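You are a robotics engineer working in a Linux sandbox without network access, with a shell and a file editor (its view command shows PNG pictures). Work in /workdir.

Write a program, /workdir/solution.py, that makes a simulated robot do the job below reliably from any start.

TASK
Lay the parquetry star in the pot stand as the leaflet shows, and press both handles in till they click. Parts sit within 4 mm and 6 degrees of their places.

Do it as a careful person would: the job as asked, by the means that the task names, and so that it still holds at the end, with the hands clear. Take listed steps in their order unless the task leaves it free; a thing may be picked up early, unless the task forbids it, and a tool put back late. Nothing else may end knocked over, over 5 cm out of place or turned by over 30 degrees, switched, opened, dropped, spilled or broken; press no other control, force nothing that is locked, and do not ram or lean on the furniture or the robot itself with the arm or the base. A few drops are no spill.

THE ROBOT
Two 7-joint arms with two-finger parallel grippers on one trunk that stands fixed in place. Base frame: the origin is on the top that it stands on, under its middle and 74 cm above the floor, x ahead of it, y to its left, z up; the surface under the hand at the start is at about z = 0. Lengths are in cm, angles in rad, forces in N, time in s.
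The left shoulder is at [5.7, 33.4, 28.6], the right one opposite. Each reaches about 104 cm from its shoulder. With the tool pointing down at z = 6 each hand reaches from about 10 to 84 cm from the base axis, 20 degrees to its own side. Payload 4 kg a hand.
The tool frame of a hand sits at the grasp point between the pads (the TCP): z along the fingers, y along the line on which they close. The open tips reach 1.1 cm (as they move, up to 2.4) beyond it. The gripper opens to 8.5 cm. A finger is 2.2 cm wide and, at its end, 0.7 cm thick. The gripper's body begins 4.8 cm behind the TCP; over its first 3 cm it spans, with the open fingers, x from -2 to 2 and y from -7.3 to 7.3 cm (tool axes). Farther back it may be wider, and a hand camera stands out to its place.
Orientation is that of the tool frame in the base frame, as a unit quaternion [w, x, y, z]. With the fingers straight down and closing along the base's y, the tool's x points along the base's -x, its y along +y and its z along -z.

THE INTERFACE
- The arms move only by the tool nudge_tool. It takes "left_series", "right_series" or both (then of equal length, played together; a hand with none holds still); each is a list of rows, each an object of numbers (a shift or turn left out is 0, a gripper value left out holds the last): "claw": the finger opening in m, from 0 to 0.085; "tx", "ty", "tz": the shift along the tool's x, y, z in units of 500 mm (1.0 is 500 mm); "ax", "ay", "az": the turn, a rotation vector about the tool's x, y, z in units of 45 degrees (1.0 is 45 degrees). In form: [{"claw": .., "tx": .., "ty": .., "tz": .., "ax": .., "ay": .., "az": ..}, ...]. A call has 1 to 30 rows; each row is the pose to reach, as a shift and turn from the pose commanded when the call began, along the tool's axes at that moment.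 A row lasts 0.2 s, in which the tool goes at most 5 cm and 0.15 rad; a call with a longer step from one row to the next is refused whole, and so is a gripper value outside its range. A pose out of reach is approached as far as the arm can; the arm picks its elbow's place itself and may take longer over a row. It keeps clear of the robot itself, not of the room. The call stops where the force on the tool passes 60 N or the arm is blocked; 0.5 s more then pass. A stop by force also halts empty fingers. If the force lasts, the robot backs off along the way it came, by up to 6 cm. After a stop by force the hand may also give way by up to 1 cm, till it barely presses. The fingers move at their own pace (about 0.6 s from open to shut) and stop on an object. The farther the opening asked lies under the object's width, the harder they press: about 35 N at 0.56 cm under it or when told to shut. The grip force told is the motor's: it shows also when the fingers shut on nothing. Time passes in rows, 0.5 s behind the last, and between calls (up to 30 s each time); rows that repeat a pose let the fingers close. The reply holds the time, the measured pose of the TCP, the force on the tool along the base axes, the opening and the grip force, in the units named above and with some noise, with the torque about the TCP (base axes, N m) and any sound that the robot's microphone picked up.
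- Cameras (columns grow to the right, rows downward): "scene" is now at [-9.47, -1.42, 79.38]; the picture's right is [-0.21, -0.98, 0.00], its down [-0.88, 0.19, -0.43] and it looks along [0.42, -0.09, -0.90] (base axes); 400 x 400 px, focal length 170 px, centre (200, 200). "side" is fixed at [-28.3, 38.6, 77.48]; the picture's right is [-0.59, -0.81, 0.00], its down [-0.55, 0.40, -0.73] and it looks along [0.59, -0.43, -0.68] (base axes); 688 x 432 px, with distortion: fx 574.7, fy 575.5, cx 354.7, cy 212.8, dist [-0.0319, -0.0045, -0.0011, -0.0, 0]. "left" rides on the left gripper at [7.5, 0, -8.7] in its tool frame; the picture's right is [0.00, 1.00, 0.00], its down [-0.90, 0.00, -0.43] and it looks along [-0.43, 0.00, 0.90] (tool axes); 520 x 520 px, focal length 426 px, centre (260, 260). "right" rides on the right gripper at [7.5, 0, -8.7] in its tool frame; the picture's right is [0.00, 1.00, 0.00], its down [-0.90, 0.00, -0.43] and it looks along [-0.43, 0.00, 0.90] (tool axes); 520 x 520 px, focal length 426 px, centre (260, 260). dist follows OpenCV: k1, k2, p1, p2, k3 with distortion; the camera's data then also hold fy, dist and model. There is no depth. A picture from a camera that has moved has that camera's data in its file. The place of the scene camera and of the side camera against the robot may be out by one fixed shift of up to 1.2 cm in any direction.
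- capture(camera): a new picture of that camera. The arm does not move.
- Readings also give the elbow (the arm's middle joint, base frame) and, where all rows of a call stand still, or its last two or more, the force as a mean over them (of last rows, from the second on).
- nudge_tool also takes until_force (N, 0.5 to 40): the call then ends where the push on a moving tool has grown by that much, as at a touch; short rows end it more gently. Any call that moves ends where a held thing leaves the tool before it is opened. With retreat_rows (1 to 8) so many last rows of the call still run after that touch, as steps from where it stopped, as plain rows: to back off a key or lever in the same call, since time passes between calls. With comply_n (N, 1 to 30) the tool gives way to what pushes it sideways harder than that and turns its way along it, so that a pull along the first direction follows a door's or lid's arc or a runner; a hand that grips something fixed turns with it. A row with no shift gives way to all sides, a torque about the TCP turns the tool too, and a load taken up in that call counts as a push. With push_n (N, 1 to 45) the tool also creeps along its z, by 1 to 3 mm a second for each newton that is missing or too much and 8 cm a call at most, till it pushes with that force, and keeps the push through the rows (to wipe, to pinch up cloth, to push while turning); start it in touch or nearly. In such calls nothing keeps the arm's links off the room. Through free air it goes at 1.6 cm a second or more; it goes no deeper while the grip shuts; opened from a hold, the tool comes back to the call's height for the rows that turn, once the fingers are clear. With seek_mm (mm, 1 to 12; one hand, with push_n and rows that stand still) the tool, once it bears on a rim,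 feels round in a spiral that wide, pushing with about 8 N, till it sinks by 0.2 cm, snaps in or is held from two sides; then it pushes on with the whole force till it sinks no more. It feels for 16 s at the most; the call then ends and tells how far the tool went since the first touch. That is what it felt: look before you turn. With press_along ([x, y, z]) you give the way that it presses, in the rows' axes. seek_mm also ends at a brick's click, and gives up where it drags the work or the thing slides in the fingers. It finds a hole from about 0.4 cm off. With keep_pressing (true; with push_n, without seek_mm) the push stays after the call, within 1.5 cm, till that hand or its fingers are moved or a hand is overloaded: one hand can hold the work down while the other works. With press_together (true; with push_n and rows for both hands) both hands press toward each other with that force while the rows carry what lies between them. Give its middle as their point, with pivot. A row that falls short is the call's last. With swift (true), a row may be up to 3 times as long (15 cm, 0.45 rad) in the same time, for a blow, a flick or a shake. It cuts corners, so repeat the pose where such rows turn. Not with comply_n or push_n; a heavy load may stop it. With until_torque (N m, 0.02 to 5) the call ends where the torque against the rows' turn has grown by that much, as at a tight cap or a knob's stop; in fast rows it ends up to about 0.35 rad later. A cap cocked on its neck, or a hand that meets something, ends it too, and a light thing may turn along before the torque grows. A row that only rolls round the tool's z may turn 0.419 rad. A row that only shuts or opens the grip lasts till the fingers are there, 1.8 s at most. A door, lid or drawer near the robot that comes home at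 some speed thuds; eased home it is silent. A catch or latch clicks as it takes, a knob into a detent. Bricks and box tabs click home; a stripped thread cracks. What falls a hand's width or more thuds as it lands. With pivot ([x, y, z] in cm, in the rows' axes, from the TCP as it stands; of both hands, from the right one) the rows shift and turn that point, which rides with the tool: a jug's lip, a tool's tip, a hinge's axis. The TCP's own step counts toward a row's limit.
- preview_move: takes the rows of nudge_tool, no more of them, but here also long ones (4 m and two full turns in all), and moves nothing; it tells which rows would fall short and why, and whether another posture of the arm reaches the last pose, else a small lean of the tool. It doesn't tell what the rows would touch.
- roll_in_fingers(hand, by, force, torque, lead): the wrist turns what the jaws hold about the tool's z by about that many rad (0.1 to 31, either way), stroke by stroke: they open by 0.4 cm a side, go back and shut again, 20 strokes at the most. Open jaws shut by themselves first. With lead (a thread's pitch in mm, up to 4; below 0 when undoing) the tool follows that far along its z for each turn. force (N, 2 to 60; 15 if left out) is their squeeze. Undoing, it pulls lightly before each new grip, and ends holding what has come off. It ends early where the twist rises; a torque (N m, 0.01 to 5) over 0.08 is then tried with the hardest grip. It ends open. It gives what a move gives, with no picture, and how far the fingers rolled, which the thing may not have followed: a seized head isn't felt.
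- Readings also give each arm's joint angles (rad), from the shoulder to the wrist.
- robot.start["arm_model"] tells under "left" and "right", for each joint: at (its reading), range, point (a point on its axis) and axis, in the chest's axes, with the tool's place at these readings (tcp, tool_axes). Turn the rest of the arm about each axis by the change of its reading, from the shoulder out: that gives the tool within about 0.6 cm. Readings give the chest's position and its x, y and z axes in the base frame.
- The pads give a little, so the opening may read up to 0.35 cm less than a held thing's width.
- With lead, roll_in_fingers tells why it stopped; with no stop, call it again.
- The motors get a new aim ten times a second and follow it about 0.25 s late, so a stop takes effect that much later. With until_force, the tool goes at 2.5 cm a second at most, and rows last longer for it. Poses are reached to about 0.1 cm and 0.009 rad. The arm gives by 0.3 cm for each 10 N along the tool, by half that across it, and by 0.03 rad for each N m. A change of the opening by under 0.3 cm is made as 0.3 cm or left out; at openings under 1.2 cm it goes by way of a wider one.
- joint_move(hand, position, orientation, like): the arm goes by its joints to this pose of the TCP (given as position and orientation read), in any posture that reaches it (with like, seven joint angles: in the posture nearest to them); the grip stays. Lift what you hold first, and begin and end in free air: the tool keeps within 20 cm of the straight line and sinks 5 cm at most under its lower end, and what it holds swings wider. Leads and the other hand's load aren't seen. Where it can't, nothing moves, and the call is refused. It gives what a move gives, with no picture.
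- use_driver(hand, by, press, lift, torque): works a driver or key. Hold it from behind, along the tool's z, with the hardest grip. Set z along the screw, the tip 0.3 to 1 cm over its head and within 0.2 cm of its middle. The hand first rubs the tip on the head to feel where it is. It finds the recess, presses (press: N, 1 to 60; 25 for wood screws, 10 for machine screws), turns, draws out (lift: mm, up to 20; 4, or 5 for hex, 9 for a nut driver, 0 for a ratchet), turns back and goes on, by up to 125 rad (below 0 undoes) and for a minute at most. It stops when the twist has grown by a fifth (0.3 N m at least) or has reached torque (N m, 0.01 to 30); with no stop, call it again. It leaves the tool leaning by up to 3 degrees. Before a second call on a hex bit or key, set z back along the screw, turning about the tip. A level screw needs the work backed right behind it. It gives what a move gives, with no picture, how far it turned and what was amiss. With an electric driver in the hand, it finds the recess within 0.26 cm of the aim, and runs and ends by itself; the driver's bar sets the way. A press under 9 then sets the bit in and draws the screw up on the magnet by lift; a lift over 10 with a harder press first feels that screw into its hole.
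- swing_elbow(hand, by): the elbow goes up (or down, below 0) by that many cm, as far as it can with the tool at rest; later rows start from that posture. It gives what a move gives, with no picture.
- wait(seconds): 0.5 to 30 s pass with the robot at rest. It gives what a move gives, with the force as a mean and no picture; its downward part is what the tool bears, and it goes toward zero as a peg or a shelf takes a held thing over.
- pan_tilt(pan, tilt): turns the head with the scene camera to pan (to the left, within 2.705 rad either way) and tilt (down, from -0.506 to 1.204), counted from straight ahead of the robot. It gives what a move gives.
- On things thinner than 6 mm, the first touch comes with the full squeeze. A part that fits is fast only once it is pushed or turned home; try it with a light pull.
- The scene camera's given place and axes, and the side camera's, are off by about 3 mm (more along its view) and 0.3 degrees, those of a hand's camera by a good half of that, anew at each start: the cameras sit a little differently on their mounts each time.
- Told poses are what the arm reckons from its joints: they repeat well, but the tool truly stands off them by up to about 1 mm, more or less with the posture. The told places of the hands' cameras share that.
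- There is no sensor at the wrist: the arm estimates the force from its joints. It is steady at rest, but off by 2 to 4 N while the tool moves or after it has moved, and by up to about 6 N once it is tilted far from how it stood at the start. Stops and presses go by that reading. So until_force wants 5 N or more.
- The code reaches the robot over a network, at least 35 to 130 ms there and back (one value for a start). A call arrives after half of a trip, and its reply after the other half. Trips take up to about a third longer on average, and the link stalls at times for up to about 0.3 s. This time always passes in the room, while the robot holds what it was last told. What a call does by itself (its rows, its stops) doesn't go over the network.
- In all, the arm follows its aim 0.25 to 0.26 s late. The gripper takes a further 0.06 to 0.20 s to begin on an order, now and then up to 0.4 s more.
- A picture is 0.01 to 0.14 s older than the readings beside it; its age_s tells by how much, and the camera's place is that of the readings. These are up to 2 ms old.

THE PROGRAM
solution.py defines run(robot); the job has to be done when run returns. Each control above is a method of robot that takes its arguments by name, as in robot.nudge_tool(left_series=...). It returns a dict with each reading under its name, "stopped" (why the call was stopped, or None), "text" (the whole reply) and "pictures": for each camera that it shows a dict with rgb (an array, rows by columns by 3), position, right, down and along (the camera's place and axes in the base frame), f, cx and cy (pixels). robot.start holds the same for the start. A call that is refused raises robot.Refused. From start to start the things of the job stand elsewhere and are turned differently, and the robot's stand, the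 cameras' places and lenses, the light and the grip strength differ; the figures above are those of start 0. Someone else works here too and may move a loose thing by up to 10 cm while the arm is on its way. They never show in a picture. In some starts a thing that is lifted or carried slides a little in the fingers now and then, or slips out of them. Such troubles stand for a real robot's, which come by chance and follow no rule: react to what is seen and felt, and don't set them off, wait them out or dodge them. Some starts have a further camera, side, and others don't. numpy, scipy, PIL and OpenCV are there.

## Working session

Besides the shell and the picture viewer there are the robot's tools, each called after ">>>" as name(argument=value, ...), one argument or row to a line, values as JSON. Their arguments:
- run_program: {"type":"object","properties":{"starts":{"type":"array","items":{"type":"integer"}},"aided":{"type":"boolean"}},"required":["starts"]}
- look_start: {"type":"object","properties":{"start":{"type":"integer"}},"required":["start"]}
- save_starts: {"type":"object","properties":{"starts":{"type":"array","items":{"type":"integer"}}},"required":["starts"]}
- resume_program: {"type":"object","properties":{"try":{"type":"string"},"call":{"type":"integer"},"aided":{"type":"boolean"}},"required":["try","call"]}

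Start 0 reads:
time_s: 0.0
left_position: [40.07, 22.53, 30.19]
left_orientation: [0.001, 0.0, 1.0, 0.0]
left_force: [0.0, 0.0, 0.0]
left_wrist_torque: [0.0, 0.0, 0.0]
left_width: 8.52
left_grip_force: 0.1
left_joint angles: [-0.702, 0.515, -1.506, 1.707, 0.522, 1.421, 2.262]
left_elbow: [20.69, 46.89, 65.51]
right_position: [45.05, -9.41, 31.05]
right_orientation: [0.001, 0.0, 1.0, 0.0]
right_force: [0.0, 0.0, 0.0]
right_wrist_torque: [0.0, 0.0, 0.0]
right_width: 8.52
right_grip_force: 0.1
right_joint angles: [0.253, 0.394, -0.436, 1.395, 0.168, 1.388, 2.452]
right_elbow: [21.49, -29.6, 67.51]
chest position: [-0.0, 0.0, 28.59]
chest axes: [[1.0, 0.0, 0.0], [0.0, 1.0, 0.0], [0.0, 0.0, 1.0]]
head pan, tilt: [-0.215, 1.121]
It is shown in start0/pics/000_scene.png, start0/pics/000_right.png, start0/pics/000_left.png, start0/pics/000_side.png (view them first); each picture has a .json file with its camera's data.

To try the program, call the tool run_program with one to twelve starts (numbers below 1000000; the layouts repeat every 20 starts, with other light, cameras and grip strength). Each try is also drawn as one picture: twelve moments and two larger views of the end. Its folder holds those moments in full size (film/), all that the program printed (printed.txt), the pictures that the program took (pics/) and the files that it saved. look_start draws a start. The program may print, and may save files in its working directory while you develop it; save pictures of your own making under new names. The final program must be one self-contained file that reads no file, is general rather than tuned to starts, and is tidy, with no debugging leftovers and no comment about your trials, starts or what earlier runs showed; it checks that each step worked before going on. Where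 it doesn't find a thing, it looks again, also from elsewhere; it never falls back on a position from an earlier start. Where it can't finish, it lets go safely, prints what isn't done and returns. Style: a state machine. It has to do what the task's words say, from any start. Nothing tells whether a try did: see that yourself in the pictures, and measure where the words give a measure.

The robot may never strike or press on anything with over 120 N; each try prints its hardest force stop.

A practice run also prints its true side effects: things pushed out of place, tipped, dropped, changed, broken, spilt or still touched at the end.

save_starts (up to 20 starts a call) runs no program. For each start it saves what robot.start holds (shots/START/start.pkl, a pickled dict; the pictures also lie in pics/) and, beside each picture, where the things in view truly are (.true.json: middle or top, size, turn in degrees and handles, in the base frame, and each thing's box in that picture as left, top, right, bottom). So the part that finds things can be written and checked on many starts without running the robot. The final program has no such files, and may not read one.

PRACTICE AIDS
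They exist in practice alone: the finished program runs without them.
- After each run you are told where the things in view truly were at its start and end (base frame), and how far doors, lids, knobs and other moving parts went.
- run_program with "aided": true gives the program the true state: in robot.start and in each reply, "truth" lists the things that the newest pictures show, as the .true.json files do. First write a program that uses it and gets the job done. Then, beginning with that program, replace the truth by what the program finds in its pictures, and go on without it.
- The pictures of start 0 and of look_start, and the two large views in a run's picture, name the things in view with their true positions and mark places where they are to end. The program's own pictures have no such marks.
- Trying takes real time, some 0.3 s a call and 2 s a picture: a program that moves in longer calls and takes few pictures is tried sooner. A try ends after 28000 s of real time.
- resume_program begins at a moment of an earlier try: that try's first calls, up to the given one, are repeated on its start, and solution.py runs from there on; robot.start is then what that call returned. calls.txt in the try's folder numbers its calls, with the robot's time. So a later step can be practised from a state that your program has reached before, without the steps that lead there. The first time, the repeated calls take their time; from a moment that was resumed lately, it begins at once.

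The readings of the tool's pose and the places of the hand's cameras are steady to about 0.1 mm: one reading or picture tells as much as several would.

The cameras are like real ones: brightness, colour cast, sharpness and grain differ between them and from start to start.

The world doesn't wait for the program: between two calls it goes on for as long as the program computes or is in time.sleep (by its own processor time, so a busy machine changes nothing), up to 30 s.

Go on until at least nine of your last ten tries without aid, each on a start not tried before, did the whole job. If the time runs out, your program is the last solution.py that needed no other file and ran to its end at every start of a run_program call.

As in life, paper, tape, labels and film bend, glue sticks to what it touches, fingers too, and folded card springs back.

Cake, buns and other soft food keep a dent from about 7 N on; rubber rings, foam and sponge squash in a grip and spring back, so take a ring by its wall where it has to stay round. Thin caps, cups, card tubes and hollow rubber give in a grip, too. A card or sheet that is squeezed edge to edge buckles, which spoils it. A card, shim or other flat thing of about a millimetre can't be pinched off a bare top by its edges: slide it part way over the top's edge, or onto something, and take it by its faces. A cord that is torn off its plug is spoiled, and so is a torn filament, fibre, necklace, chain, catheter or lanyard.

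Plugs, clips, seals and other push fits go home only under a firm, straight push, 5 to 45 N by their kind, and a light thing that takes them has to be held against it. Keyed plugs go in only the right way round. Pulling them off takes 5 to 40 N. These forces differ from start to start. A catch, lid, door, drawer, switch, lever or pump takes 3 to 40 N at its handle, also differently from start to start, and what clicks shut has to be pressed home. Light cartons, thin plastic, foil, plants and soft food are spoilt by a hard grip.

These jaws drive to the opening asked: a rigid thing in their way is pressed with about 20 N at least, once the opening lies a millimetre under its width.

```bash
cd /workdir && ls -laR . | head -50 && for f in start0/pics/*.json; do echo $f; cat $f; echo; done; nproc; python3 --version
```

```text
.:
total 16
drwxr-xr-x  4 agent agent 4096 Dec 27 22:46 .
drwxr-xr-x 22 root  root  4096 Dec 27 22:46 ..
drwxr-xr-x  2 agent agent 4096 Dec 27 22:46 pics
drwxr-xr-x  3 agent agent 4096 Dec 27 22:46 start0

./pics:
total 8
drwxr-xr-x 2 agent agent 4096 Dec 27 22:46 .
drwxr-xr-x 4 agent agent 4096 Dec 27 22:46 ..

./start0:
total 12
drwxr-xr-x 3 agent agent 4096 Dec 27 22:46 .
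drwxr-xr-x 4 agent agent 4096 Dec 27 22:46 ..
drwxr-xr-x 2 agent agent 4096 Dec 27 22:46 pics

./start0/pics:
total 1388
drwxr-xr-x 2 agent agent   4096 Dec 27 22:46 .
drwxr-xr-x 3 agent agent   4096 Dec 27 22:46 ..
-rw-r--r-- 1 agent agent    193 Jan  1  1970 000_left.json
-rw-r--r-- 1 agent agent 383188 Jan  1  1970 000_left.png
-rw-r--r-- 1 agent agent    193 Jan  1  1970 000_right.json
-rw-r--r-- 1 agent agent 325045 Jan  1  1970 000_right.png
-rw-r--r-- 1 agent agent    196 Jan  1  1970 000_scene.json
-rw-r--r-- 1 agent agent 232570 Jan  1  1970 000_scene.png
-rw-r--r-- 1 agent agent    273 Jan  1  1970 000_side.json
-rw-r--r-- 1 agent agent 450135 Jan  1  1970 000_side.png
start0/pics/000_left.json
{"position": [32.51, 22.51, 38.95], "right": [-0.0016, 1.0, -0.002], "down": [0.9024, 0.0023, 0.4309], "along": [0.4309, -0.0011, -0.9024], "f": 426.3, "cx": 260.0, "cy": 260.0, "age_s": 0.103}
start0/pics/000_right.json
{"position": [37.5, -9.38, 39.78], "right": [-0.0013, 1.0, -0.0023], "down": [0.9019, 0.0023, 0.4318], "along": [0.4318, -0.0016, -0.9019], "f": 426.3, "cx": 260.0, "cy": 260.0, "age_s": 0.084}
start0/pics/000_scene.json
{"position": [-9.47, -1.42, 79.38], "right": [-0.2136, -0.9769, 0.0], "down": [-0.8797, 0.1924, -0.4349], "along": [0.4249, -0.0929, -0.9005], "f": 169.8, "cx": 200.0, "cy": 200.0, "age_s": 0.104}
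start0/pics/000_side.json
{"position": [-28.3, 38.6, 77.48], "right": [-0.5886, -0.8084, 0.0], "down": [-0.5487, 0.3995, -0.7344], "along": [0.5937, -0.4323, -0.6788], "f": 574.7, "cx": 354.7, "cy": 212.8, "fy": 575.5, "dist": [-0.0319, -0.0045, -0.0011, -0.0, 0], "model": "radial", "age_s": 0.085}
2
Python 3.13.15
```

View /workdir/start0/pics/000_scene.png

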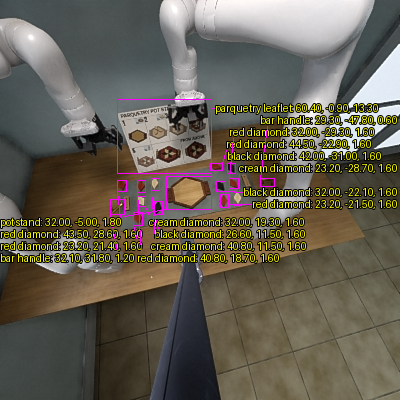

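View /workdir/start0/pics/000_right.png

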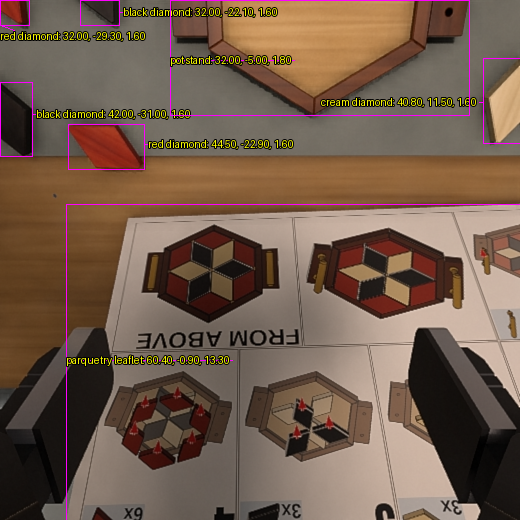

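View /workdir/start0/pics/000_left.png

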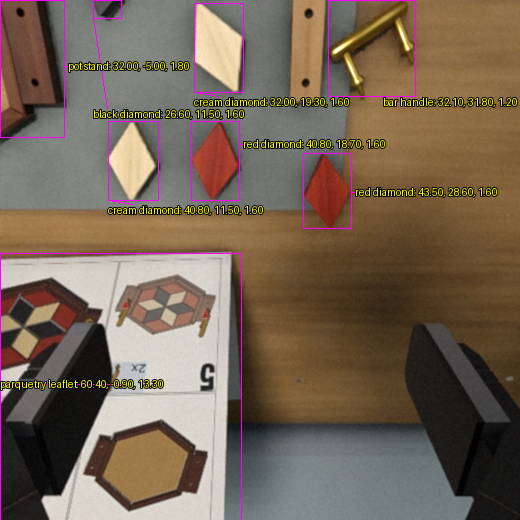

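View /workdir/start0/pics/000_side.png

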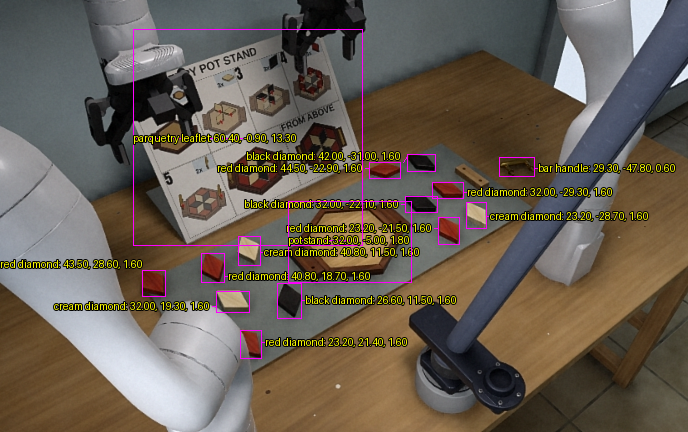

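>>> save_starts(
  starts=[0,1,2,3,4,5,6,7,8,9,10,11,12,13,14,15,16,17,18,19],
)

```text
shots/0: start.pkl, pics/000_scene.true.json, pics/000_right.true.json, pics/000_left.true.json, pics/000_side.true.json
shots/1: start.pkl, pics/000_scene.true.json, pics/000_right.true.json, pics/000_left.true.json, pics/000_side.true.json
shots/2: start.pkl, pics/000_scene.true.json, pics/000_right.true.json, pics/000_left.true.json, pics/000_side.true.json
shots/3: start.pkl, pics/000_scene.true.json, pics/000_right.true.json, pics/000_left.true.json, pics/000_side.true.json
shots/4: start.pkl, pics/000_scene.true.json, pics/000_right.true.json, pics/000_left.true.json, pics/000_side.true.json
shots/5: start.pkl, pics/000_scene.true.json, pics/000_right.true.json, pics/000_left.true.json, pics/000_side.true.json
shots/6: start.pkl, pics/000_scene.true.json, pics/000_right.true.json, pics/000_left.true.json, pics/000_side.true.json
shots/7: start.pkl, pics/000_scene.true.json, pics/000_right.true.json, pics/000_left.true.json, pics/000_side.true.json
shots/8: start.pkl, pics/000_scene.true.json, pics/000_right.true.json, pics/000_left.true.json, pics/000_side.true.json
shots/9: start.pkl, pics/000_scene.true.json, pics/000_right.true.json, pics/000_left.true.json, pics/000_side.true.json
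shots/10: start.pkl, pics/000_scene.true.json, pics/000_right.true.json, pics/000_left.true.json, pics/000_side.true.json
shots/11: start.pkl, pics/000_scene.true.json, pics/000_right.true.json, pics/000_left.true.json, pics/000_side.true.json
shots/12: start.pkl, pics/000_scene.true.json, pics/000_right.true.json, pics/000_left.true.json, pics/000_side.true.json
shots/13: start.pkl, pics/000_scene.true.json, pics/000_right.true.json, pics/000_left.true.json, pics/000_side.true.json
shots/14: start.pkl, pics/000_scene.true.json, pics/000_right.true.json, pics/000_left.true.json, pics/000_side.true.json
shots/15: start.pkl, pics/000_scene.true.json, pics/000_right.true.json, pics/000_left.true.json, pics/000_side.true.json
shots/16: start.pkl, pics/000_scene.true.json, pics/000_right.true.json, pics/000_left.true.json, pics/000_side.true.json
shots/17: start.pkl, pics/000_scene.true.json, pics/000_right.true.json, pics/000_left.true.json, pics/000_side.true.json
shots/18: start.pkl, pics/000_scene.true.json, pics/000_right.true.json, pics/000_left.true.json, pics/000_side.true.json
shots/19: start.pkl, pics/000_scene.true.json, pics/000_right.true.json, pics/000_left.true.json, pics/000_side.true.json
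```

```bash
cd /workdir && ls shots/0 shots/0/pics && cat shots/0/pics/000_scene.true.json && python3 -c "
import pickle
d=pickle.load(open('shots/0/start.pkl','rb'))
for k,v in d.items():
    if k=='pictures':
        for c,p in v.items(): print(c,{a:(b if a!='rgb' else b.shape) for a,b in p.items()})
    else: print(k,':',v)
"; pip list 2>/dev/null
```

```text
shots/0:
pics
start.pkl

shots/0/pics:
000_left.json
000_left.png
000_left.true.json
000_right.json
000_right.png
000_right.true.json
000_scene.json
000_scene.png
000_scene.true.json
000_side.json
000_side.png
000_side.true.json
{"time_s": 0.0, "things": [{"name": "cream diamond", "centre": [32.0, 19.3, 1.6], "size": [6.7, 4.1, 1.3], "yaw": 24.0, "tilt": 0, "foot_top_z": [0.9, 2.2], "box": [137, 196, 145, 206]}, {"name": "black diamond", "centre": [26.6, 11.5, 1.6], "size": [6.7, 4.1, 1.3], "yaw": -18.0, "tilt": 0, "foot_top_z": [0.9, 2.2], "box": [154, 201, 162, 214]}, {"name": "cream diamond", "centre": [23.2, -28.7, 1.6], "size": [6.7, 4.1, 1.3], "yaw": -14.0, "tilt": 0, "foot_top_z": [0.9, 2.2], "box": [233, 192, 241, 205]}, {"name": "black diamond", "centre": [32.0, -22.1, 1.6], "size": [6.7, 4.1, 1.3], "yaw": 24.0, "tilt": 0, "foot_top_z": [0.9, 2.2], "box": [216, 181, 225, 191]}, {"name": "cream diamond", "centre": [40.8, 11.5, 1.6], "size": [6.7, 4.1, 1.3], "yaw": -8.0, "tilt": 0, "foot_top_z": [0.9, 2.2], "box": [151, 178, 159, 190]}, {"name": "black diamond", "centre": [42.0, -31.0, 1.6], "size": [6.7, 4.1, 1.3], "yaw": -164.0, "tilt": 0, "foot_top_z": [0.9, 2.2], "box": [227, 163, 235, 173]}, {"name": "red diamond", "centre": [43.5, 28.6, 1.6], "size": [6.7, 4.1, 1.3], "yaw": -171.0, "tilt": 0, "foot_top_z": [0.9, 2.2], "box": [117, 180, 126, 191]}, {"name": "red diamond", "centre": [23.2, 21.4, 1.6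], "size": [6.7, 4.1, 1.3], "yaw": -170.0, "tilt": 0, "foot_top_z": [0.9, 2.2], "box": [133, 212, 142, 225]}, {"name": "red diamond", "centre": [40.8, 18.7, 1.6], "size": [6.7, 4.1, 1.3], "yaw": -8.0, "tilt": 0, "foot_top_z": [0.9, 2.2], "box": [137, 180, 145, 192]}, {"name": "red diamond", "centre": [23.2, -21.5, 1.6], "size": [6.7, 4.1, 1.3], "yaw": -14.0, "tilt": 0, "foot_top_z": [0.9, 2.2], "box": [220, 194, 228, 207]}, {"name": "red diamond", "centre": [44.5, -22.9, 1.6], "size": [6.7, 4.1, 1.3], "yaw": -121.0, "tilt": 0, "foot_top_z": [0.9, 2.2], "box": [210, 163, 222, 170]}, {"name": "red diamond", "centre": [32.0, -29.3, 1.6], "size": [6.7, 4.1, 1.3], "yaw": 24.0, "tilt": 0, "foot_top_z": [0.9, 2.2], "box": [229, 178, 238, 188]}, {"name": "bar handle", "centre": [32.1, 31.8, 1.2], "size": [1.3, 7.0, 4.6], "yaw": 111.0, "tilt": 88, "foot_top_z": [-0.3, 2.7], "box": [110, 199, 124, 214]}, {"name": "bar handle", "centre": [29.3, -47.8, 0.6], "size": [1.3, 7.0, 4.6], "yaw": -20.0, "tilt": 91, "foot_top_z": [-0.1, 1.3], "box": [260, 178, 274, 186]}, {"name": "parquetry leaflet", "centre": [60.4, -0.9, 13.3], "size": [42.0, 19.3, 26.5], "yaw": -88.0, "tilt": 0, "foot_top_z": [0.0, 26.5], "box": [117, 99, 211, 173]}, {"name": "pot stand", "centre": [32.0, -5.0, 1.8], "size": [22.3, 19.6, 1.7], "yaw": -90.0, "tilt": 0, "foot_top_z": [0.9, 2.6], "box": [166, 176, 211, 209]}]}stopped : None
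text : time_s: 0.0
left_position: [40.07, 22.53, 30.19]
left_orientation: [0.001, 0.0, 1.0, 0.0]
left_force: [0.0, 0.0, 0.0]
left_wrist_torque: [0.0, 0.0, 0.0]
left_width: 8.52
left_grip_force: 0.1
left_joint angles: [-0.702, 0.515, -1.506, 1.707, 0.522, 1.421, 2.262]
left_elbow: [20.69, 46.89, 65.51]
right_position: [45.05, -9.41, 31.05]
right_orientation: [0.001, 0.0, 1.0, 0.0]
right_force: [0.0, 0.0, 0.0]
right_wrist_torque: [0.0, 0.0, 0.0]
right_width: 8.52
right_grip_force: 0.1
right_joint angles: [0.253, 0.394, -0.436, 1.395, 0.168, 1.388, 2.452]
right_elbow: [21.49, -29.6, 67.51]
chest position: [-0.0, 0.0, 28.59]
chest axes: [[1.0, 0.0, 0.0], [0.0, 1.0, 0.0], [0.0, 0.0, 1.0]]
head pan, tilt: [-0.215, 1.121]
time_s : 0.0
left_position : [40.07, 22.53, 30.19]
left_orientation : [0.001, 0.0, 1.0, 0.0]
left_force : [0.0, 0.0, 0.0]
left_wrist_torque : [0.0, 0.0, 0.0]
left_width : 8.52
left_grip_force : 0.1
left_joint angles : [-0.702, 0.515, -1.506, 1.707, 0.522, 1.421, 2.262]
left_elbow : [20.69, 46.89, 65.51]
right_position : [45.05, -9.41, 31.05]
right_orientation : [0.001, 0.0, 1.0, 0.0]
right_force : [0.0, 0.0, 0.0]
right_wrist_torque : [0.0, 0.0, 0.0]
right_width : 8.52
right_grip_force : 0.1
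right_joint angles : [0.253, 0.394, -0.436, 1.395, 0.168, 1.388, 2.452]
right_elbow : [21.49, -29.6, 67.51]
chest position : [-0.0, 0.0, 28.59]
chest axes : [[1.0, 0.0, 0.0], [0.0, 1.0, 0.0], [0.0, 0.0, 1.0]]
head pan, tilt : [-0.215, 1.121]
scene {'position': array([-9.47, -1.42, 79.38]), 'right': array([-0.2136, -0.9769,  0.    ]), 'down': array([-0.8797,  0.1924, -0.4349]), 'along': array([ 0.4249, -0.0929, -0.9005]), 'f': 169.8, 'cx': 200.0, 'cy': 200.0, 'age_s': 0.104, 'rgb': (400, 400, 3)}
right {'position': array([37.5 , -9.38, 39.78]), 'right': array([-0.0013,  1.    , -0.0023]), 'down': array([0.9019, 0.0023, 0.4318]), 'along': array([ 0.4318, -0.0016, -0.9019]), 'f': 426.3, 'cx': 260.0, 'cy': 260.0, 'age_s': 0.084, 'rgb': (520, 520, 3)}
left {'position': array([32.51, 22.51, 38.95]), 'right': array([-0.0016,  1.    , -0.002 ]), 'down': array([0.9024, 0.0023, 0.4309]), 'along': array([ 0.4309, -0.0011, -0.9024]), 'f': 426.3, 'cx': 260.0, 'cy': 260.0, 'age_s': 0.103, 'rgb': (520, 520, 3)}
side {'position': array([-28.3 ,  38.6 ,  77.48]), 'right': array([-0.5886, -0.8084,  0.    ]), 'down': array([-0.5487,  0.3995, -0.7344]), 'along': array([ 0.5937, -0.4323, -0.6788]), 'f': 574.7, 'cx': 354.7, 'cy': 212.8, 'fy': 575.5, 'dist': array([-0.0319, -0.0045, -0.0011, -0.    ,  0.    ]), 'model': 'radial', 'age_s': 0.085, 'rgb': (432, 688, 3)}
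arm_model : {'left': {'at': [-0.70232, 0.51505, -1.50639, 1.70693, 0.52116, 1.42017, 2.2616], 'range': [[-3.05433, 3.05433], [-2.19911, 2.19911], [-3.05433, 3.05433], [0.03491, 2.53073], [-3.05433, 3.05433], [-2.04204, 2.04204], [-3.05433, 3.05433]], 'point': [[6.0, 33.0, -12.83], [5.65, 33.41, 0.0], [13.15, 40.59, 18.31], [20.66, 46.9, 36.94], [33.4, 30.62, 34.13], [40.06, 22.54, 32.55], [40.07, 22.53, 15.8]], 'axis': [[0.0, 0.0, -1.0], [-0.646, 0.7633, 0.0], [0.376, 0.3182, 0.8703], [0.6214, 0.6102, -0.4915], [0.6301, -0.762, -0.1495], [0.7708, 0.6371, 0.0009], [0.0011, 0.0, -1.0]], 'slides': [False, False, False, False, False, False, False], 'tcp': [40.08, 22.53, 1.6], 'tool_axes': [[-1.0, 0.0001, -0.0011], [0.0001, 1.0, 0.0], [0.0011, 0.0, -1.0]]}, 'right': {'at': [0.25325, 0.39375, -0.43546, 1.39399, 0.16668, 1.38841, 2.45219], 'range': [[-3.05433, 3.05433], [-2.19911, 2.19911], [-3.05433, 3.05433], [0.03491, 2.53073], [-3.05433, 3.05433], [-2.04204, 2.04204], [-3.05433, 3.05433]], 'point': [[6.0, -33.0, -12.83], [6.13, -33.52, 0.0], [14.11, -32.12, 19.43], [21.53, -29.6, 38.96], [36.97, -16.06, 35.32], [45.0, -9.42, 33.41], [45.03, -9.41, 16.66]], 'axis': [[0.0, 0.0, 1.0], [-0.2506, 0.9681, 0.0], [-0.3714, -0.0961, -0.9235], [-0.6043, 0.7801, 0.1618], [-0.7592, -0.6255, 0.18], [-0.636, 0.7717, -0.0014], [-0.002, 0.0001, 1.0]], 'slides': [False, False, False, False, False, False, False], 'tcp': [45.06, -9.41, 2.46], 'tool_axes': [[-1.0, 0.0001, -0.002], [0.0001, 1.0, -0.0001], [0.002, -0.0001, -1.0]]}}
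```

```bash
cd /workdir && python3 -c "
import json,pickle,glob
for s in range(20):
    d=pickle.load(open(f'shots/{s}/start.pkl','rb'))
    print('=== ',s, list(d['pictures']), d['left_position'], d['right_position'], d['head pan, tilt'], d['chest position'], d['left_orientation'], d['right_orientation'])
    T={}
    for f in glob.glob(f'shots/{s}/pics/*.true.json'):
        for t in json.load(open(f))['things']:
            T[(t['name'],tuple(t['centre']))]=t
    for k in sorted(T):
        t=T[k]
        print('  ',t['name'],t['centre'],t['size'],t['yaw'],t['tilt'],t['foot_top_z'], {a:b for a,b in t.items() if a not in ('name','centre','size','yaw','tilt','foot_top_z','box')} or '')
" > all.txt; head -130 all.txt; python3 -m pip list 2>/dev/null; python3 -c "import cv2,scipy,numpy;print(cv2.__version__,scipy.__version__,numpy.__version__)"
```

```text
===  0 ['scene', 'right', 'left', 'side'] [40.07, 22.53, 30.19] [45.05, -9.41, 31.05] [-0.215, 1.121] [-0.0, 0.0, 28.59] [0.001, 0.0, 1.0, 0.0] [0.001, 0.0, 1.0, 0.0]
   bar handle [29.3, -47.8, 0.6] [1.3, 7.0, 4.6] -20.0 91 [-0.1, 1.3] 
   bar handle [32.1, 31.8, 1.2] [1.3, 7.0, 4.6] 111.0 88 [-0.3, 2.7] 
   black diamond [26.6, 11.5, 1.6] [6.7, 4.1, 1.3] -18.0 0 [0.9, 2.2] 
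   black diamond [32.0, -22.1, 1.6] [6.7, 4.1, 1.3] 24.0 0 [0.9, 2.2] 
   black diamond [42.0, -31.0, 1.6] [6.7, 4.1, 1.3] -164.0 0 [0.9, 2.2] 
   cream diamond [23.2, -28.7, 1.6] [6.7, 4.1, 1.3] -14.0 0 [0.9, 2.2] 
   cream diamond [32.0, 19.3, 1.6] [6.7, 4.1, 1.3] 24.0 0 [0.9, 2.2] 
   cream diamond [40.8, 11.5, 1.6] [6.7, 4.1, 1.3] -8.0 0 [0.9, 2.2] 
   parquetry leaflet [60.4, -0.9, 13.3] [42.0, 19.3, 26.5] -88.0 0 [0.0, 26.5] 
   pot stand [32.0, -5.0, 1.8] [22.3, 19.6, 1.7] -90.0 0 [0.9, 2.6] 
   red diamond [23.2, -21.5, 1.6] [6.7, 4.1, 1.3] -14.0 0 [0.9, 2.2] 
   red diamond [23.2, 21.4, 1.6] [6.7, 4.1, 1.3] -170.0 0 [0.9, 2.2] 
   red diamond [32.0, -29.3, 1.6] [6.7, 4.1, 1.3] 24.0 0 [0.9, 2.2] 
   red diamond [40.8, 18.7, 1.6] [6.7, 4.1, 1.3] -8.0 0 [0.9, 2.2] 
   red diamond [43.5, 28.6, 1.6] [6.7, 4.1, 1.3] -171.0 0 [0.9, 2.2] 
   red diamond [44.5, -22.9, 1.6] [6.7, 4.1, 1.3] -121.0 0 [0.9, 2.2] 
===  1 ['scene', 'right', 'left', 'side'] [54.42, 40.87, 25.84] [45.37, -7.4, 30.03] [-0.08, 1.098] [0.0, -0.0, 28.6] [0.001, -0.001, 1.0, 0.0] [0.0, 0.0, 1.0, 0.0]
   bar handle [29.0, -42.1, 1.2] [1.3, 7.0, 4.6] -138.0 110 [-0.2, 2.6] 
   bar handle [43.9, 24.7, 1.5] [1.3, 7.0, 4.6] -70.0 91 [0.8, 2.2] 
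   black diamond [23.2, 11.5, 1.6] [6.7, 4.1, 1.3] -14.0 0 [0.9, 2.2] 
   black diamond [32.0, -22.1, 1.6] [6.7, 4.1, 1.3] 24.0 0 [0.9, 2.2] 
   black diamond [42.4, -31.5, 1.6] [6.7, 4.1, 1.3] 94.0 0 [0.9, 2.2] 
   cream diamond [23.2, -28.7, 1.6] [6.7, 4.1, 1.3] -14.0 0 [0.9, 2.2] 
   cream diamond [43.6, 35.2, 0.7] [6.7, 4.1, 1.3] -73.0 0 [0.0, 1.3] 
   cream diamond [46.4, 8.6, 1.3] [6.7, 4.1, 1.3] -88.0 20 [-0.1, 2.6] 
   parquetry leaflet [59.8, -7.5, 13.3] [42.0, 19.3, 26.5] -91.0 0 [0.0, 26.5] 
   pot stand [32.0, -5.0, 1.8] [22.3, 19.6, 1.7] -90.0 0 [0.9, 2.6] 
   red diamond [18.6, -7.6, 1.6] [6.7, 4.1, 1.3] -94.0 0 [0.9, 2.2] 
   red diamond [23.2, 18.7, 1.6] [6.7, 4.1, 1.3] -14.0 0 [0.9, 2.2] 
   red diamond [32.0, -29.3, 1.6] [6.7, 4.1, 1.3] 24.0 0 [0.9, 2.2] 
   red diamond [32.0, 12.1, 1.6] [6.7, 4.1, 1.3] 24.0 0 [0.9, 2.2] 
   red diamond [40.8, 18.7, 1.6] [6.7, 4.1, 1.3] -8.0 0 [0.9, 2.2] 
   red diamond [41.7, -21.6, 1.6] [6.7, 4.1, 1.3] 126.0 0 [0.9, 2.2] 
===  2 ['scene', 'right', 'left', 'side'] [49.19, 23.16, 24.94] [36.68, -8.44, 35.73] [-0.103, 1.201] [0.01, 0.01, 28.59] [0.0, -0.001, 1.0, 0.0] [0.001, 0.0, 1.0, 0.0]
   bar handle [26.8, -41.2, 1.3] [1.3, 7.0, 4.6] -65.0 113 [-0.2, 2.7] 
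   bar handle [34.5, 25.5, 1.5] [1.3, 7.0, 4.6] 82.0 91 [0.8, 2.2] 
   black diamond [16.0, 12.1, 1.6] [6.7, 4.1, 1.3] 109.0 0 [0.9, 2.2] 
   black diamond [27.0, -22.1, 1.6] [6.7, 4.1, 1.3] 24.0 0 [0.9, 2.2] 
   black diamond [35.8, -28.7, 1.6] [6.7, 4.1, 1.3] -8.0 0 [0.9, 2.2] 
   cream diamond [18.2, -28.7, 1.6] [6.7, 4.1, 1.3] -14.0 0 [0.9, 2.2] 
   cream diamond [27.0, 19.3, 1.6] [6.7, 4.1, 1.3] 24.0 0 [0.9, 2.2] 
   cream diamond [39.2, 17.0, 1.6] [6.7, 4.1, 1.3] 10.0 0 [0.9, 2.2] 
   parquetry leaflet [55.2, -9.1, 13.3] [42.0, 19.3, 26.5] -87.0 0 [0.0, 26.5] 
   pot stand [27.0, -5.0, 1.8] [22.3, 19.6, 1.7] -90.0 0 [0.9, 2.6] 
   red diamond [16.1, 21.4, 1.6] [6.7, 4.1, 1.3] -93.0 0 [0.9, 2.2] 
   red diamond [18.2, -21.5, 1.6] [6.7, 4.1, 1.3] -14.0 0 [0.9, 2.2] 
   red diamond [27.0, -29.3, 1.6] [6.7, 4.1, 1.3] 24.0 0 [0.9, 2.2] 
   red diamond [31.7, 32.7, 1.1] [6.7, 4.1, 1.3] 112.0 9 [-0.1, 2.4] 
   red diamond [35.8, -21.5, 1.6] [6.7, 4.1, 1.3] -8.0 0 [0.9, 2.2] 
   red diamond [46.1, 25.0, 0.7] [6.7, 4.1, 1.3] -165.0 0 [0.0, 1.3] 
===  3 ['scene', 'right', 'left', 'side'] [42.47, 17.57, 28.3] [43.39, -15.17, 35.62] [-0.169, 1.068] [-0.01, 0.02, 28.59] [0.0, 0.0, 1.0, 0.0] [0.0, 0.0, 1.0, 0.0]
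   bar handle [30.6, -45.2, 0.6] [1.3, 7.0, 4.6] 169.0 91 [-0.1, 1.3] 
   bar handle [40.9, 29.2, 1.5] [1.3, 7.0, 4.6] -129.0 91 [0.8, 2.2] 
   black diamond [23.2, 11.5, 1.6] [6.7, 4.1, 1.3] -14.0 0 [0.9, 2.2] 
   black diamond [32.0, -22.1, 1.6] [6.7, 4.1, 1.3] 24.0 0 [0.9, 2.2] 
   black diamond [40.8, -28.7, 1.6] [6.7, 4.1, 1.3] -8.0 0 [0.9, 2.2] 
   cream diamond [23.2, -28.7, 1.6] [6.7, 4.1, 1.3] -14.0 0 [0.9, 2.2] 
   cream diamond [32.0, 19.3, 1.6] [6.7, 4.1, 1.3] 24.0 0 [0.9, 2.2] 
   cream diamond [40.8, 11.5, 1.6] [6.7, 4.1, 1.3] -8.0 0 [0.9, 2.2] 
   parquetry leaflet [59.4, -12.7, 13.3] [42.0, 19.3, 26.5] -90.0 0 [0.0, 26.5] 
   pot stand [32.0, -5.0, 1.8] [22.3, 19.6, 1.7] -90.0 0 [0.9, 2.6] 
   red diamond [23.2, -21.5, 1.6] [6.7, 4.1, 1.3] -14.0 0 [0.9, 2.2] 
   red diamond [23.2, 18.7, 1.6] [6.7, 4.1, 1.3] -14.0 0 [0.9, 2.2] 
   red diamond [32.0, -29.3, 1.6] [6.7, 4.1, 1.3] 24.0 0 [0.9, 2.2] 
   red diamond [32.0, 12.1, 1.6] [6.7, 4.1, 1.3] 24.0 0 [0.9, 2.2] 
   red diamond [40.8, 18.7, 1.6] [6.7, 4.1, 1.3] -8.0 0 [0.9, 2.2] 
   red diamond [41.5, -21.0, 1.6] [6.7, 4.1, 1.3] -153.0 0 [0.9, 2.2] 
===  4 ['scene', 'right', 'left', 'side'] [42.59, 17.28, 31.02] [48.43, -24.66, 27.83] [-0.202, 1.07] [-0.0, 0.01, 28.59] [0.002, 0.004, 1.0, 0.0] [0.0, 0.0, 1.0, 0.001]
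   bar handle [32.0, -47.5, 1.1] [1.3, 7.0, 4.6] -61.0 88 [-0.2, 2.5] 
   bar handle [33.5, 29.5, 0.6] [1.3, 7.0, 4.6] 160.0 91 [-0.1, 1.3] 
   black diamond [23.2, 6.5, 1.6] [6.7, 4.1, 1.3] -14.0 0 [0.9, 2.2] 
   black diamond [32.0, -27.1, 1.6] [6.7, 4.1, 1.3] 24.0 0 [0.9, 2.2] 
   black diamond [45.8, -34.6, 1.5] [6.7, 4.1, 1.3] 79.0 27 [-0.4, 3.3] 
   cream diamond [23.2, -33.7, 1.6] [6.7, 4.1, 1.3] -14.0 0 [0.9, 2.2] 
   cream diamond [32.0, 14.3, 1.6] [6.7, 4.1, 1.3] 24.0 0 [0.9, 2.2] 
   cream diamond [40.8, 6.5, 1.6] [6.7, 4.1, 1.3] -8.0 0 [0.9, 2.2] 
   parquetry leaflet [61.7, -8.7, 13.3] [42.0, 19.3, 26.5] -88.0 0 [0.0, 26.5] 
   pot stand [32.0, -10.0, 1.8] [22.3, 19.6, 1.7] -90.0 0 [0.9, 2.6] 
   red diamond [23.2, -26.5, 1.6] [6.7, 4.1, 1.3] -14.0 0 [0.9, 2.2] 
   red diamond [23.2, 13.7, 1.6] [6.7, 4.1, 1.3] -14.0 0 [0.9, 2.2] 
   red diamond [32.0, 7.1, 1.6] [6.7, 4.1, 1.3] 24.0 0 [0.9, 2.2] 
   red diamond [32.4, -36.4, 1.6] [6.7, 4.1, 1.3] 12.0 0 [0.9, 2.2] 
   red diamond [40.8, -26.5, 1.6] [6.7, 4.1, 1.3] -8.0 0 [0.9, 2.2] 
   red diamond [43.3, 15.6, 1.6] [6.7, 4.1, 1.3] 139.0 0 [0.9, 2.2] 
===  5 ['scene', 'right', 'left', 'side'] [44.28, 31.45, 25.41] [45.13, -8.65, 26.87] [0.005, 1.105] [-0.0, -0.0, 28.59] [0.001, 0.0, 1.0, -0.001] [0.0, -0.001, 1.0, 0.0]
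   bar handle [38.5, -36.4, 1.2] [1.3, 7.0, 4.6] -65.0 110 [-0.2, 2.6] 
   bar handle [50.5, 25.2, 0.6] [1.3, 7.0, 4.6] 70.0 91 [-0.1, 1.3] 
   black diamond [23.2, 16.5, 1.6] [6.7, 4.1, 1.3] -14.0 0 [0.9, 2.2] 
   black diamond [32.0, -17.1, 1.6] [6.7, 4.1, 1.3] 24.0 0 [0.9, 2.2] 
   black diamond [42.2, -26.8, 1.6] [6.7, 4.1, 1.3] -55.0 0 [0.9, 2.2] 
   cream diamond [23.2, -23.7, 1.6] [6.7, 4.1, 1.3] -14.0 0 [0.9, 2.2] 
   cream diamond [33.1, 25.3, 1.6] [6.7, 4.1, 1.3] 74.0 0 [0.9, 2.2] 
   cream diamond [37.9, 15.2, 1.6] [6.7, 4.1, 1.3] -9.0 0 [0.9, 2.2] 
   parquetry leaflet [59.7, -2.6, 13.3] [42.0, 19.3, 26.5] -87.0 0 [0.0, 26.5] 
   pot stand [32.0, 0.0, 1.8] [22.3, 19.6, 1.7] -90.0 0 [0.9, 2.6] 
   red diamond [23.2, -16.5, 1.6] [6.7, 4.1, 1.3] -14.0 0 [0.9, 2.2] 
   red diamond [23.5, 25.6, 1.6] [6.7, 4.1, 1.3] -100.0 0 [0.9, 2.2] 
   red diamond [32.0, -24.3, 1.6] [6.7, 4.1, 1.3] 24.0 0 [0.9, 2.2] 
   red diamond [33.4, 39.3, 0.7] [6.7, 4.1, 1.3] 164.0 0 [0.0, 1.3] 
   red diamond [40.5, 26.7, 1.6] [6.7, 4.1, 1.3] 113.0 0 [0.9, 2.2] 
   red diamond [42.8, -16.3, 1.6] [6.7, 4.1, 1.3] 20.0 0 [0.9, 2.2] 
===  6 ['scene', 'right', 'left', 'side'] [44.86, 9.82, 25.02] [50.87, -29.76, 26.55] [-0.168, 1.201] [-0.0, -0.0, 28.59] [0.0, 0.0, 1.0, 0.001] [0.001, 0.0, 1.0, 0.0]
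   bar handle [29.7, -52.7, 0.9] [1.3, 7.0, 4.6] -56.0 100 [-0.1, 1.9] 
   bar handle [45.0, 11.3, 0.6] [1.3, 7.0, 4.6] -106.0 91 [-0.1, 1.3] 
   black diamond [18.2, 1.5, 1.6] [6.7, 4.1, 1.3] -14.0 0 [0.9, 2.2] 
   black diamond [27.0, -32.1, 1.6] [6.7, 4.1, 1.3] 24.0 0 [0.9, 2.2] 
   black diamond [35.8, -38.7, 1.6] [6.7, 4.1, 1.3] -8.0 0 [0.9, 2.2] 
   cream diamond [18.2, -38.7, 1.6] [6.7, 4.1, 1.3] -14.0 0 [0.9, 2.2] 
   cream diamond [31.4, 27.6, 0.7] [6.7, 4.1, 1.3] -83.0 0 [0.0, 1.3] 
   cream diamond [38.3, 2.0, 1.6] [6.7, 4.1, 1.3] 127.0 0 [0.9, 2.2] 
   parquetry leaflet [54.5, -15.0, 13.3] [42.0, 19.3, 26.5] -90.0 0 [0.0, 26.5] 
   pot stand [27.0, -15.0, 1.8] [22.3, 19.6, 1.7] -90.0 0 [0.9, 2.6] 
   red diamond [18.2, -31.5, 1.6] [6.7, 4.1, 1.3] -14.0 0 [0.9, 2.2] 
   red diamond [18.2, 8.7, 1.6] [6.7, 4.1, 1.3] -14.0 0 [0.9, 2.2] 
   red diamond [27.0, -39.3, 1.6] [6.7, 4.1, 1.3] 24.0 0 [0.9, 2.2] 
   red diamond [27.0, 2.1, 1.6] [6.7, 4.1, 1.3] 24.0 0 [0.9, 2.2] 
   red diamond [35.8, -31.5, 1.6] [6.7, 4.1, 1.3] -8.0 0 [0.9, 2.2] 
   red diamond [38.3, 18.2, 1.6] [6.7, 4.1, 1.3] 174.0 0 [0.9, 2.2] 
===  7 ['scene', 'right', 'left', 'side'] [43.16, 16.08, 28.54] [40.89, -21.07, 32.52] [-0.166, 1.122] [-0.01, -0.0, 28.58] [0.001, -0.003, 1.0, -0.001] [0.0, 0.0, 1.0, 0.001]
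   bar handle [39.3, -44.5, 1.7] [1.3, 7.0, 4.6] -88.0 106 [-0.2, 3.7] 
   bar handle [40.5, 25.1, 1.2] [1.3, 7.0, 4.6] 40.0 88 [-0.2, 2.6] 
   black diamond [23.2, 6.5, 1.6] [6.7, 4.1, 1.3] -14.0 0 [0.9, 2.2] 
   black diamond [32.0, -27.1, 1.6] [6.7, 4.1, 1.3] 24.0 0 [0.9, 2.2] 
   black diamond [40.8, -33.7, 1.6] [6.7, 4.1, 1.3] -8.0 0 [0.9, 2.2] 
   cream diamond [23.2, -33.7, 1.6] [6.7, 4.1, 1.3] -14.0 0 [0.9, 2.2] 
   cream diamond [31.7, 30.5, 0.7] [6.7, 4.1, 1.3] -9.0 0 [0.0, 1.3] 
   cream diamond [46.1, 2.5, 1.3] [6.7, 4.1, 1.3] 86.0 22 [-0.1, 2.8] 
   parquetry leaflet [61.6, -5.4, 13.3] [42.0, 19.3, 26.5] -89.0 0 [0.0, 26.5] 
   pot stand [32.0, -10.0, 1.8] [22.3, 19.6, 1.7] -90.0 0 [0.9, 2.6] 
4.12.0 1.16.1 2.3.5
```

```bash
cd /workdir && tail -n +131 all.txt | sed 's/\[6.7, 4.1, 1.3\]//; s/\[1.3, 7.0, 4.6\]//' | grep -v "0 \[0.9, 2.2\]"
```

```text
===  8 ['scene', 'right', 'left', 'side'] [42.48, 17.5, 33.26] [43.1, -15.98, 33.43] [0.031, 1.079] [-0.01, -0.01, 28.58] [0.0, 0.001, 1.0, -0.001] [0.0, 0.0, 1.0, 0.0]
   bar handle [34.1, -41.3, 1.0]  -91.0 72 [-0.3, 2.3] 
   bar handle [46.4, 26.1, 1.2]  -19.0 84 [-0.3, 2.7] 
   parquetry leaflet [59.3, -12.0, 13.3] [42.0, 19.3, 26.5] -96.0 0 [0.0, 26.5] 
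   pot stand [32.0, -5.0, 1.8] [22.3, 19.6, 1.7] -90.0 0 [0.9, 2.6] 
   red diamond [38.1, 38.5, 0.7]  -67.0 0 [0.0, 1.3] 
===  9 ['scene', 'right', 'left', 'side'] [42.77, 49.55, 24.79] [37.53, -2.81, 28.75] [0.117, 1.084] [-0.01, -0.01, 28.57] [0.0, 0.0, 1.0, 0.0] [0.0, 0.0, 1.0, 0.001]
   bar handle [28.3, -29.7, 1.6]  -90.0 126 [-0.3, 3.5] 
   bar handle [32.1, 41.0, 1.1]  63.0 88 [-0.2, 2.5] 
   parquetry project board [32.0, 5.0, 1.2] [70.0, 27.0, 2.3] -90.0 0 [0.0, 2.3] 
   pot stand [32.0, 5.0, 1.8] [22.3, 19.6, 1.7] -90.0 0 [0.9, 2.6] 
   red diamond [41.9, 41.5, 1.3]  86.0 11 [0.0, 2.6] 
===  10 ['scene', 'right', 'left', 'side'] [36.66, 8.34, 32.51] [45.67, -29.44, 28.23] [-0.197, 1.107] [-0.01, 0.01, 28.56] [-0.001, -0.001, 1.0, 0.001] [0.0, 0.0, 1.0, 0.001]
   bar handle [33.9, -45.2, 1.3]  -84.0 84 [0.4, 2.2] 
   bar handle [36.7, 26.6, 1.1]  106.0 89 [-0.1, 2.4] 
   parquetry leaflet [61.2, -3.8, 13.3] [42.0, 19.3, 26.5] -89.0 0 [0.0, 26.5] 
   pot stand [32.0, -10.0, 1.8] [22.3, 19.6, 1.7] -90.0 0 [0.9, 2.6] 
   red diamond [18.0, 13.7, 1.4]  -173.0 15 [-0.1, 3.0] 
===  11 ['scene', 'right', 'left', 'side'] [40.52, 21.72, 34.02] [42.63, -17.32, 34.61] [0.058, 1.201] [-0.02, -0.01, 28.58] [0.0, 0.0, 1.0, 0.0] [0.0, 0.0, 1.0, 0.0]
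   bar handle [35.0, 30.5, 1.3]  79.0 115 [-0.2, 2.9] 
   bar handle [39.3, -35.9, 1.5]  -171.0 91 [0.8, 2.2] 
   parquetry leaflet [59.7, -4.8, 13.3] [42.0, 19.3, 26.5] -96.0 0 [0.0, 26.5] 
   pot stand [32.0, -5.0, 1.8] [22.3, 19.6, 1.7] -90.0 0 [0.9, 2.6] 
===  12 ['scene', 'right', 'left', 'side'] [40.04, 22.56, 32.08] [36.0, -10.87, 35.66] [-0.066, 1.201] [0.01, 0.02, 28.59] [-0.001, 0.0, 1.0, 0.0] [0.0, 0.0, 1.0, 0.0]
   bar handle [33.9, 26.8, 1.5]  4.0 91 [0.8, 2.2] 
   bar handle [36.5, -36.8, 1.5]  -179.0 91 [0.8, 2.2] 
   parquetry leaflet [55.6, -6.7, 13.3] [42.0, 19.3, 26.5] -87.0 0 [0.0, 26.5] 
   pot stand [27.0, -5.0, 1.8] [22.3, 19.6, 1.7] -90.0 0 [0.9, 2.6] 
   red diamond [41.6, 24.5, 1.3]  146.0 14 [-0.3, 2.9] 
===  13 ['scene', 'right', 'left', 'side'] [36.76, 7.86, 33.92] [46.68, -27.95, 30.71] [-0.173, 1.021] [0.0, -0.01, 28.58] [0.0, 0.0, 1.0, 0.0] [0.0, 0.001, 1.0, 0.0]
   bar handle [22.8, -46.3, 1.2]  -102.0 110 [-0.2, 2.6] 
   bar handle [33.1, 16.7, 1.5]  -164.0 91 [0.8, 2.2] 
   parquetry leaflet [58.8, -18.0, 13.3] [42.0, 19.3, 26.5] -94.0 0 [0.0, 26.5] 
   pot stand [32.0, -10.0, 1.8] [22.3, 19.6, 1.7] -90.0 0 [0.9, 2.6] 
   red diamond [35.2, 28.1, 1.1]  -92.0 9 [-0.2, 2.4] 
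===  14 ['scene', 'right', 'left', 'side'] [43.74, 14.1, 25.05] [42.75, -16.95, 30.19] [-0.148, 1.185] [0.0, 0.0, 28.59] [0.0, 0.0, 1.0, 0.0] [0.0, 0.0, 1.0, 0.0]
   bar handle [23.1, -46.1, 1.0]  -91.0 72 [-0.3, 2.3] 
   bar handle [32.0, 21.2, 3.5]  -90.0 0 [1.2, 5.8] 
   cream diamond [35.9, 27.1, 1.2]  73.0 10 [-0.1, 2.5] 
   parquetry leaflet [60.3, -7.0, 13.3] [42.0, 19.3, 26.5] -91.0 0 [0.0, 26.5] 
   pot stand [32.0, -10.0, 1.8] [22.3, 19.6, 1.7] -90.0 0 [0.9, 2.6] 
   red diamond [46.0, 14.4, 1.4]  -89.0 23 [-0.1, 2.8] 
===  15 ['scene', 'right', 'left', 'side'] [42.93, 16.5, 28.43] [39.73, -22.98, 32.77] [-0.201, 1.117] [-0.0, -0.0, 28.57] [0.0, -0.001, 1.0, 0.0] [-0.001, 0.0, 1.0, 0.001]
   bar handle [34.2, 25.2, 1.3]  90.0 114 [-0.2, 2.8] 
   bar handle [40.0, -45.5, 1.1]  -122.0 93 [-0.1, 2.4] 
   parquetry leaflet [59.9, -9.4, 13.3] [42.0, 19.3, 26.5] -85.0 0 [0.0, 26.5] 
   pot stand [32.0, -10.0, 1.8] [22.3, 19.6, 1.7] -90.0 0 [0.9, 2.6] 
===  16 ['scene', 'right', 'left', 'side'] [42.25, 39.47, 28.99] [37.58, -1.94, 35.24] [-0.019, 1.093] [-0.01, 0.02, 28.57] [0.002, 0.001, 1.0, 0.0] [0.0, 0.0, 1.0, 0.0]
   bar handle [37.9, -44.1, 0.6]  -95.0 91 [-0.1, 1.3] 
   bar handle [40.9, 32.5, 1.5]  -68.0 91 [0.8, 2.2] 
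   parquetry project board [32.0, 0.0, 1.2] [70.0, 27.0, 2.3] -90.0 0 [0.0, 2.3] 
   pot stand [32.0, 0.0, 1.8] [22.3, 19.6, 1.7] -90.0 0 [0.9, 2.6] 
   red diamond [17.9, -3.6, 1.4]  -101.0 23 [-0.3, 3.0] 
   red diamond [32.6, 38.5, 0.7]  -17.0 0 [0.0, 1.3] 
===  17 ['scene', 'right', 'left', 'side'] [46.73, 44.9, 27.07] [45.39, -7.15, 25.11] [0.038, 1.082] [-0.01, -0.0, 28.59] [0.001, 0.0, 1.0, -0.001] [0.0, 0.0, 1.0, 0.0]
   bar handle [31.5, -36.3, 0.9]  -89.0 101 [-0.2, 2.0] 
   bar handle [32.0, 31.2, 3.5]  -90.0 0 [1.2, 5.8] 
   cream diamond [35.2, 38.2, 0.7]  -178.0 0 [0.0, 1.3] 
   parquetry leaflet [60.6, -0.2, 13.3] [42.0, 19.3, 26.5] -89.0 0 [0.0, 26.5] 
   pot stand [32.0, 0.0, 1.8] [22.3, 19.6, 1.7] -90.0 0 [0.9, 2.6] 
   red diamond [17.9, 3.7, 1.4]  -79.0 23 [-0.3, 3.0] 
===  18 ['scene', 'right', 'left', 'side'] [35.54, 12.31, 35.67] [47.99, -25.5, 29.21] [-0.208, 1.201] [-0.0, 0.01, 28.58] [0.0, 0.0, 1.0, 0.0] [0.0, 0.0, 1.0, 0.0]
   bar handle [32.6, 24.0, 1.5]  -150.0 91 [0.8, 2.2] 
   bar handle [34.3, -41.7, 1.5]  54.0 91 [0.8, 2.2] 
   cream diamond [27.1, 27.6, 1.2]  97.0 9 [0.0, 2.3] 
   parquetry leaflet [54.0, -9.3, 13.3] [42.0, 19.3, 26.5] -96.0 0 [0.0, 26.5] 
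   pot stand [27.0, -10.0, 1.8] [22.3, 19.6, 1.7] -90.0 0 [0.9, 2.6] 
===  19 ['scene', 'right', 'left', 'side'] [44.32, 31.45, 28.89] [44.93, -9.74, 27.39] [-0.044, 0.916] [0.0, 0.0, 28.58] [0.0, -0.001, 1.0, 0.0] [0.0, 0.0, 1.0, 0.0]
   bar handle [39.2, 37.7, 1.1]  145.0 88 [-0.2, 2.3] 
   bar handle [47.0, -40.7, 0.6]  -176.0 91 [-0.1, 1.3] 
   parquetry leaflet [61.5, -2.8, 13.3] [42.0, 19.3, 26.5] -90.0 0 [0.0, 26.5] 
   pot stand [32.0, 0.0, 1.8] [22.3, 19.6, 1.7] -90.0 0 [0.9, 2.6] 
   red diamond [49.6, 22.7, 0.7]  168.0 0 [0.0, 1.3] 
```

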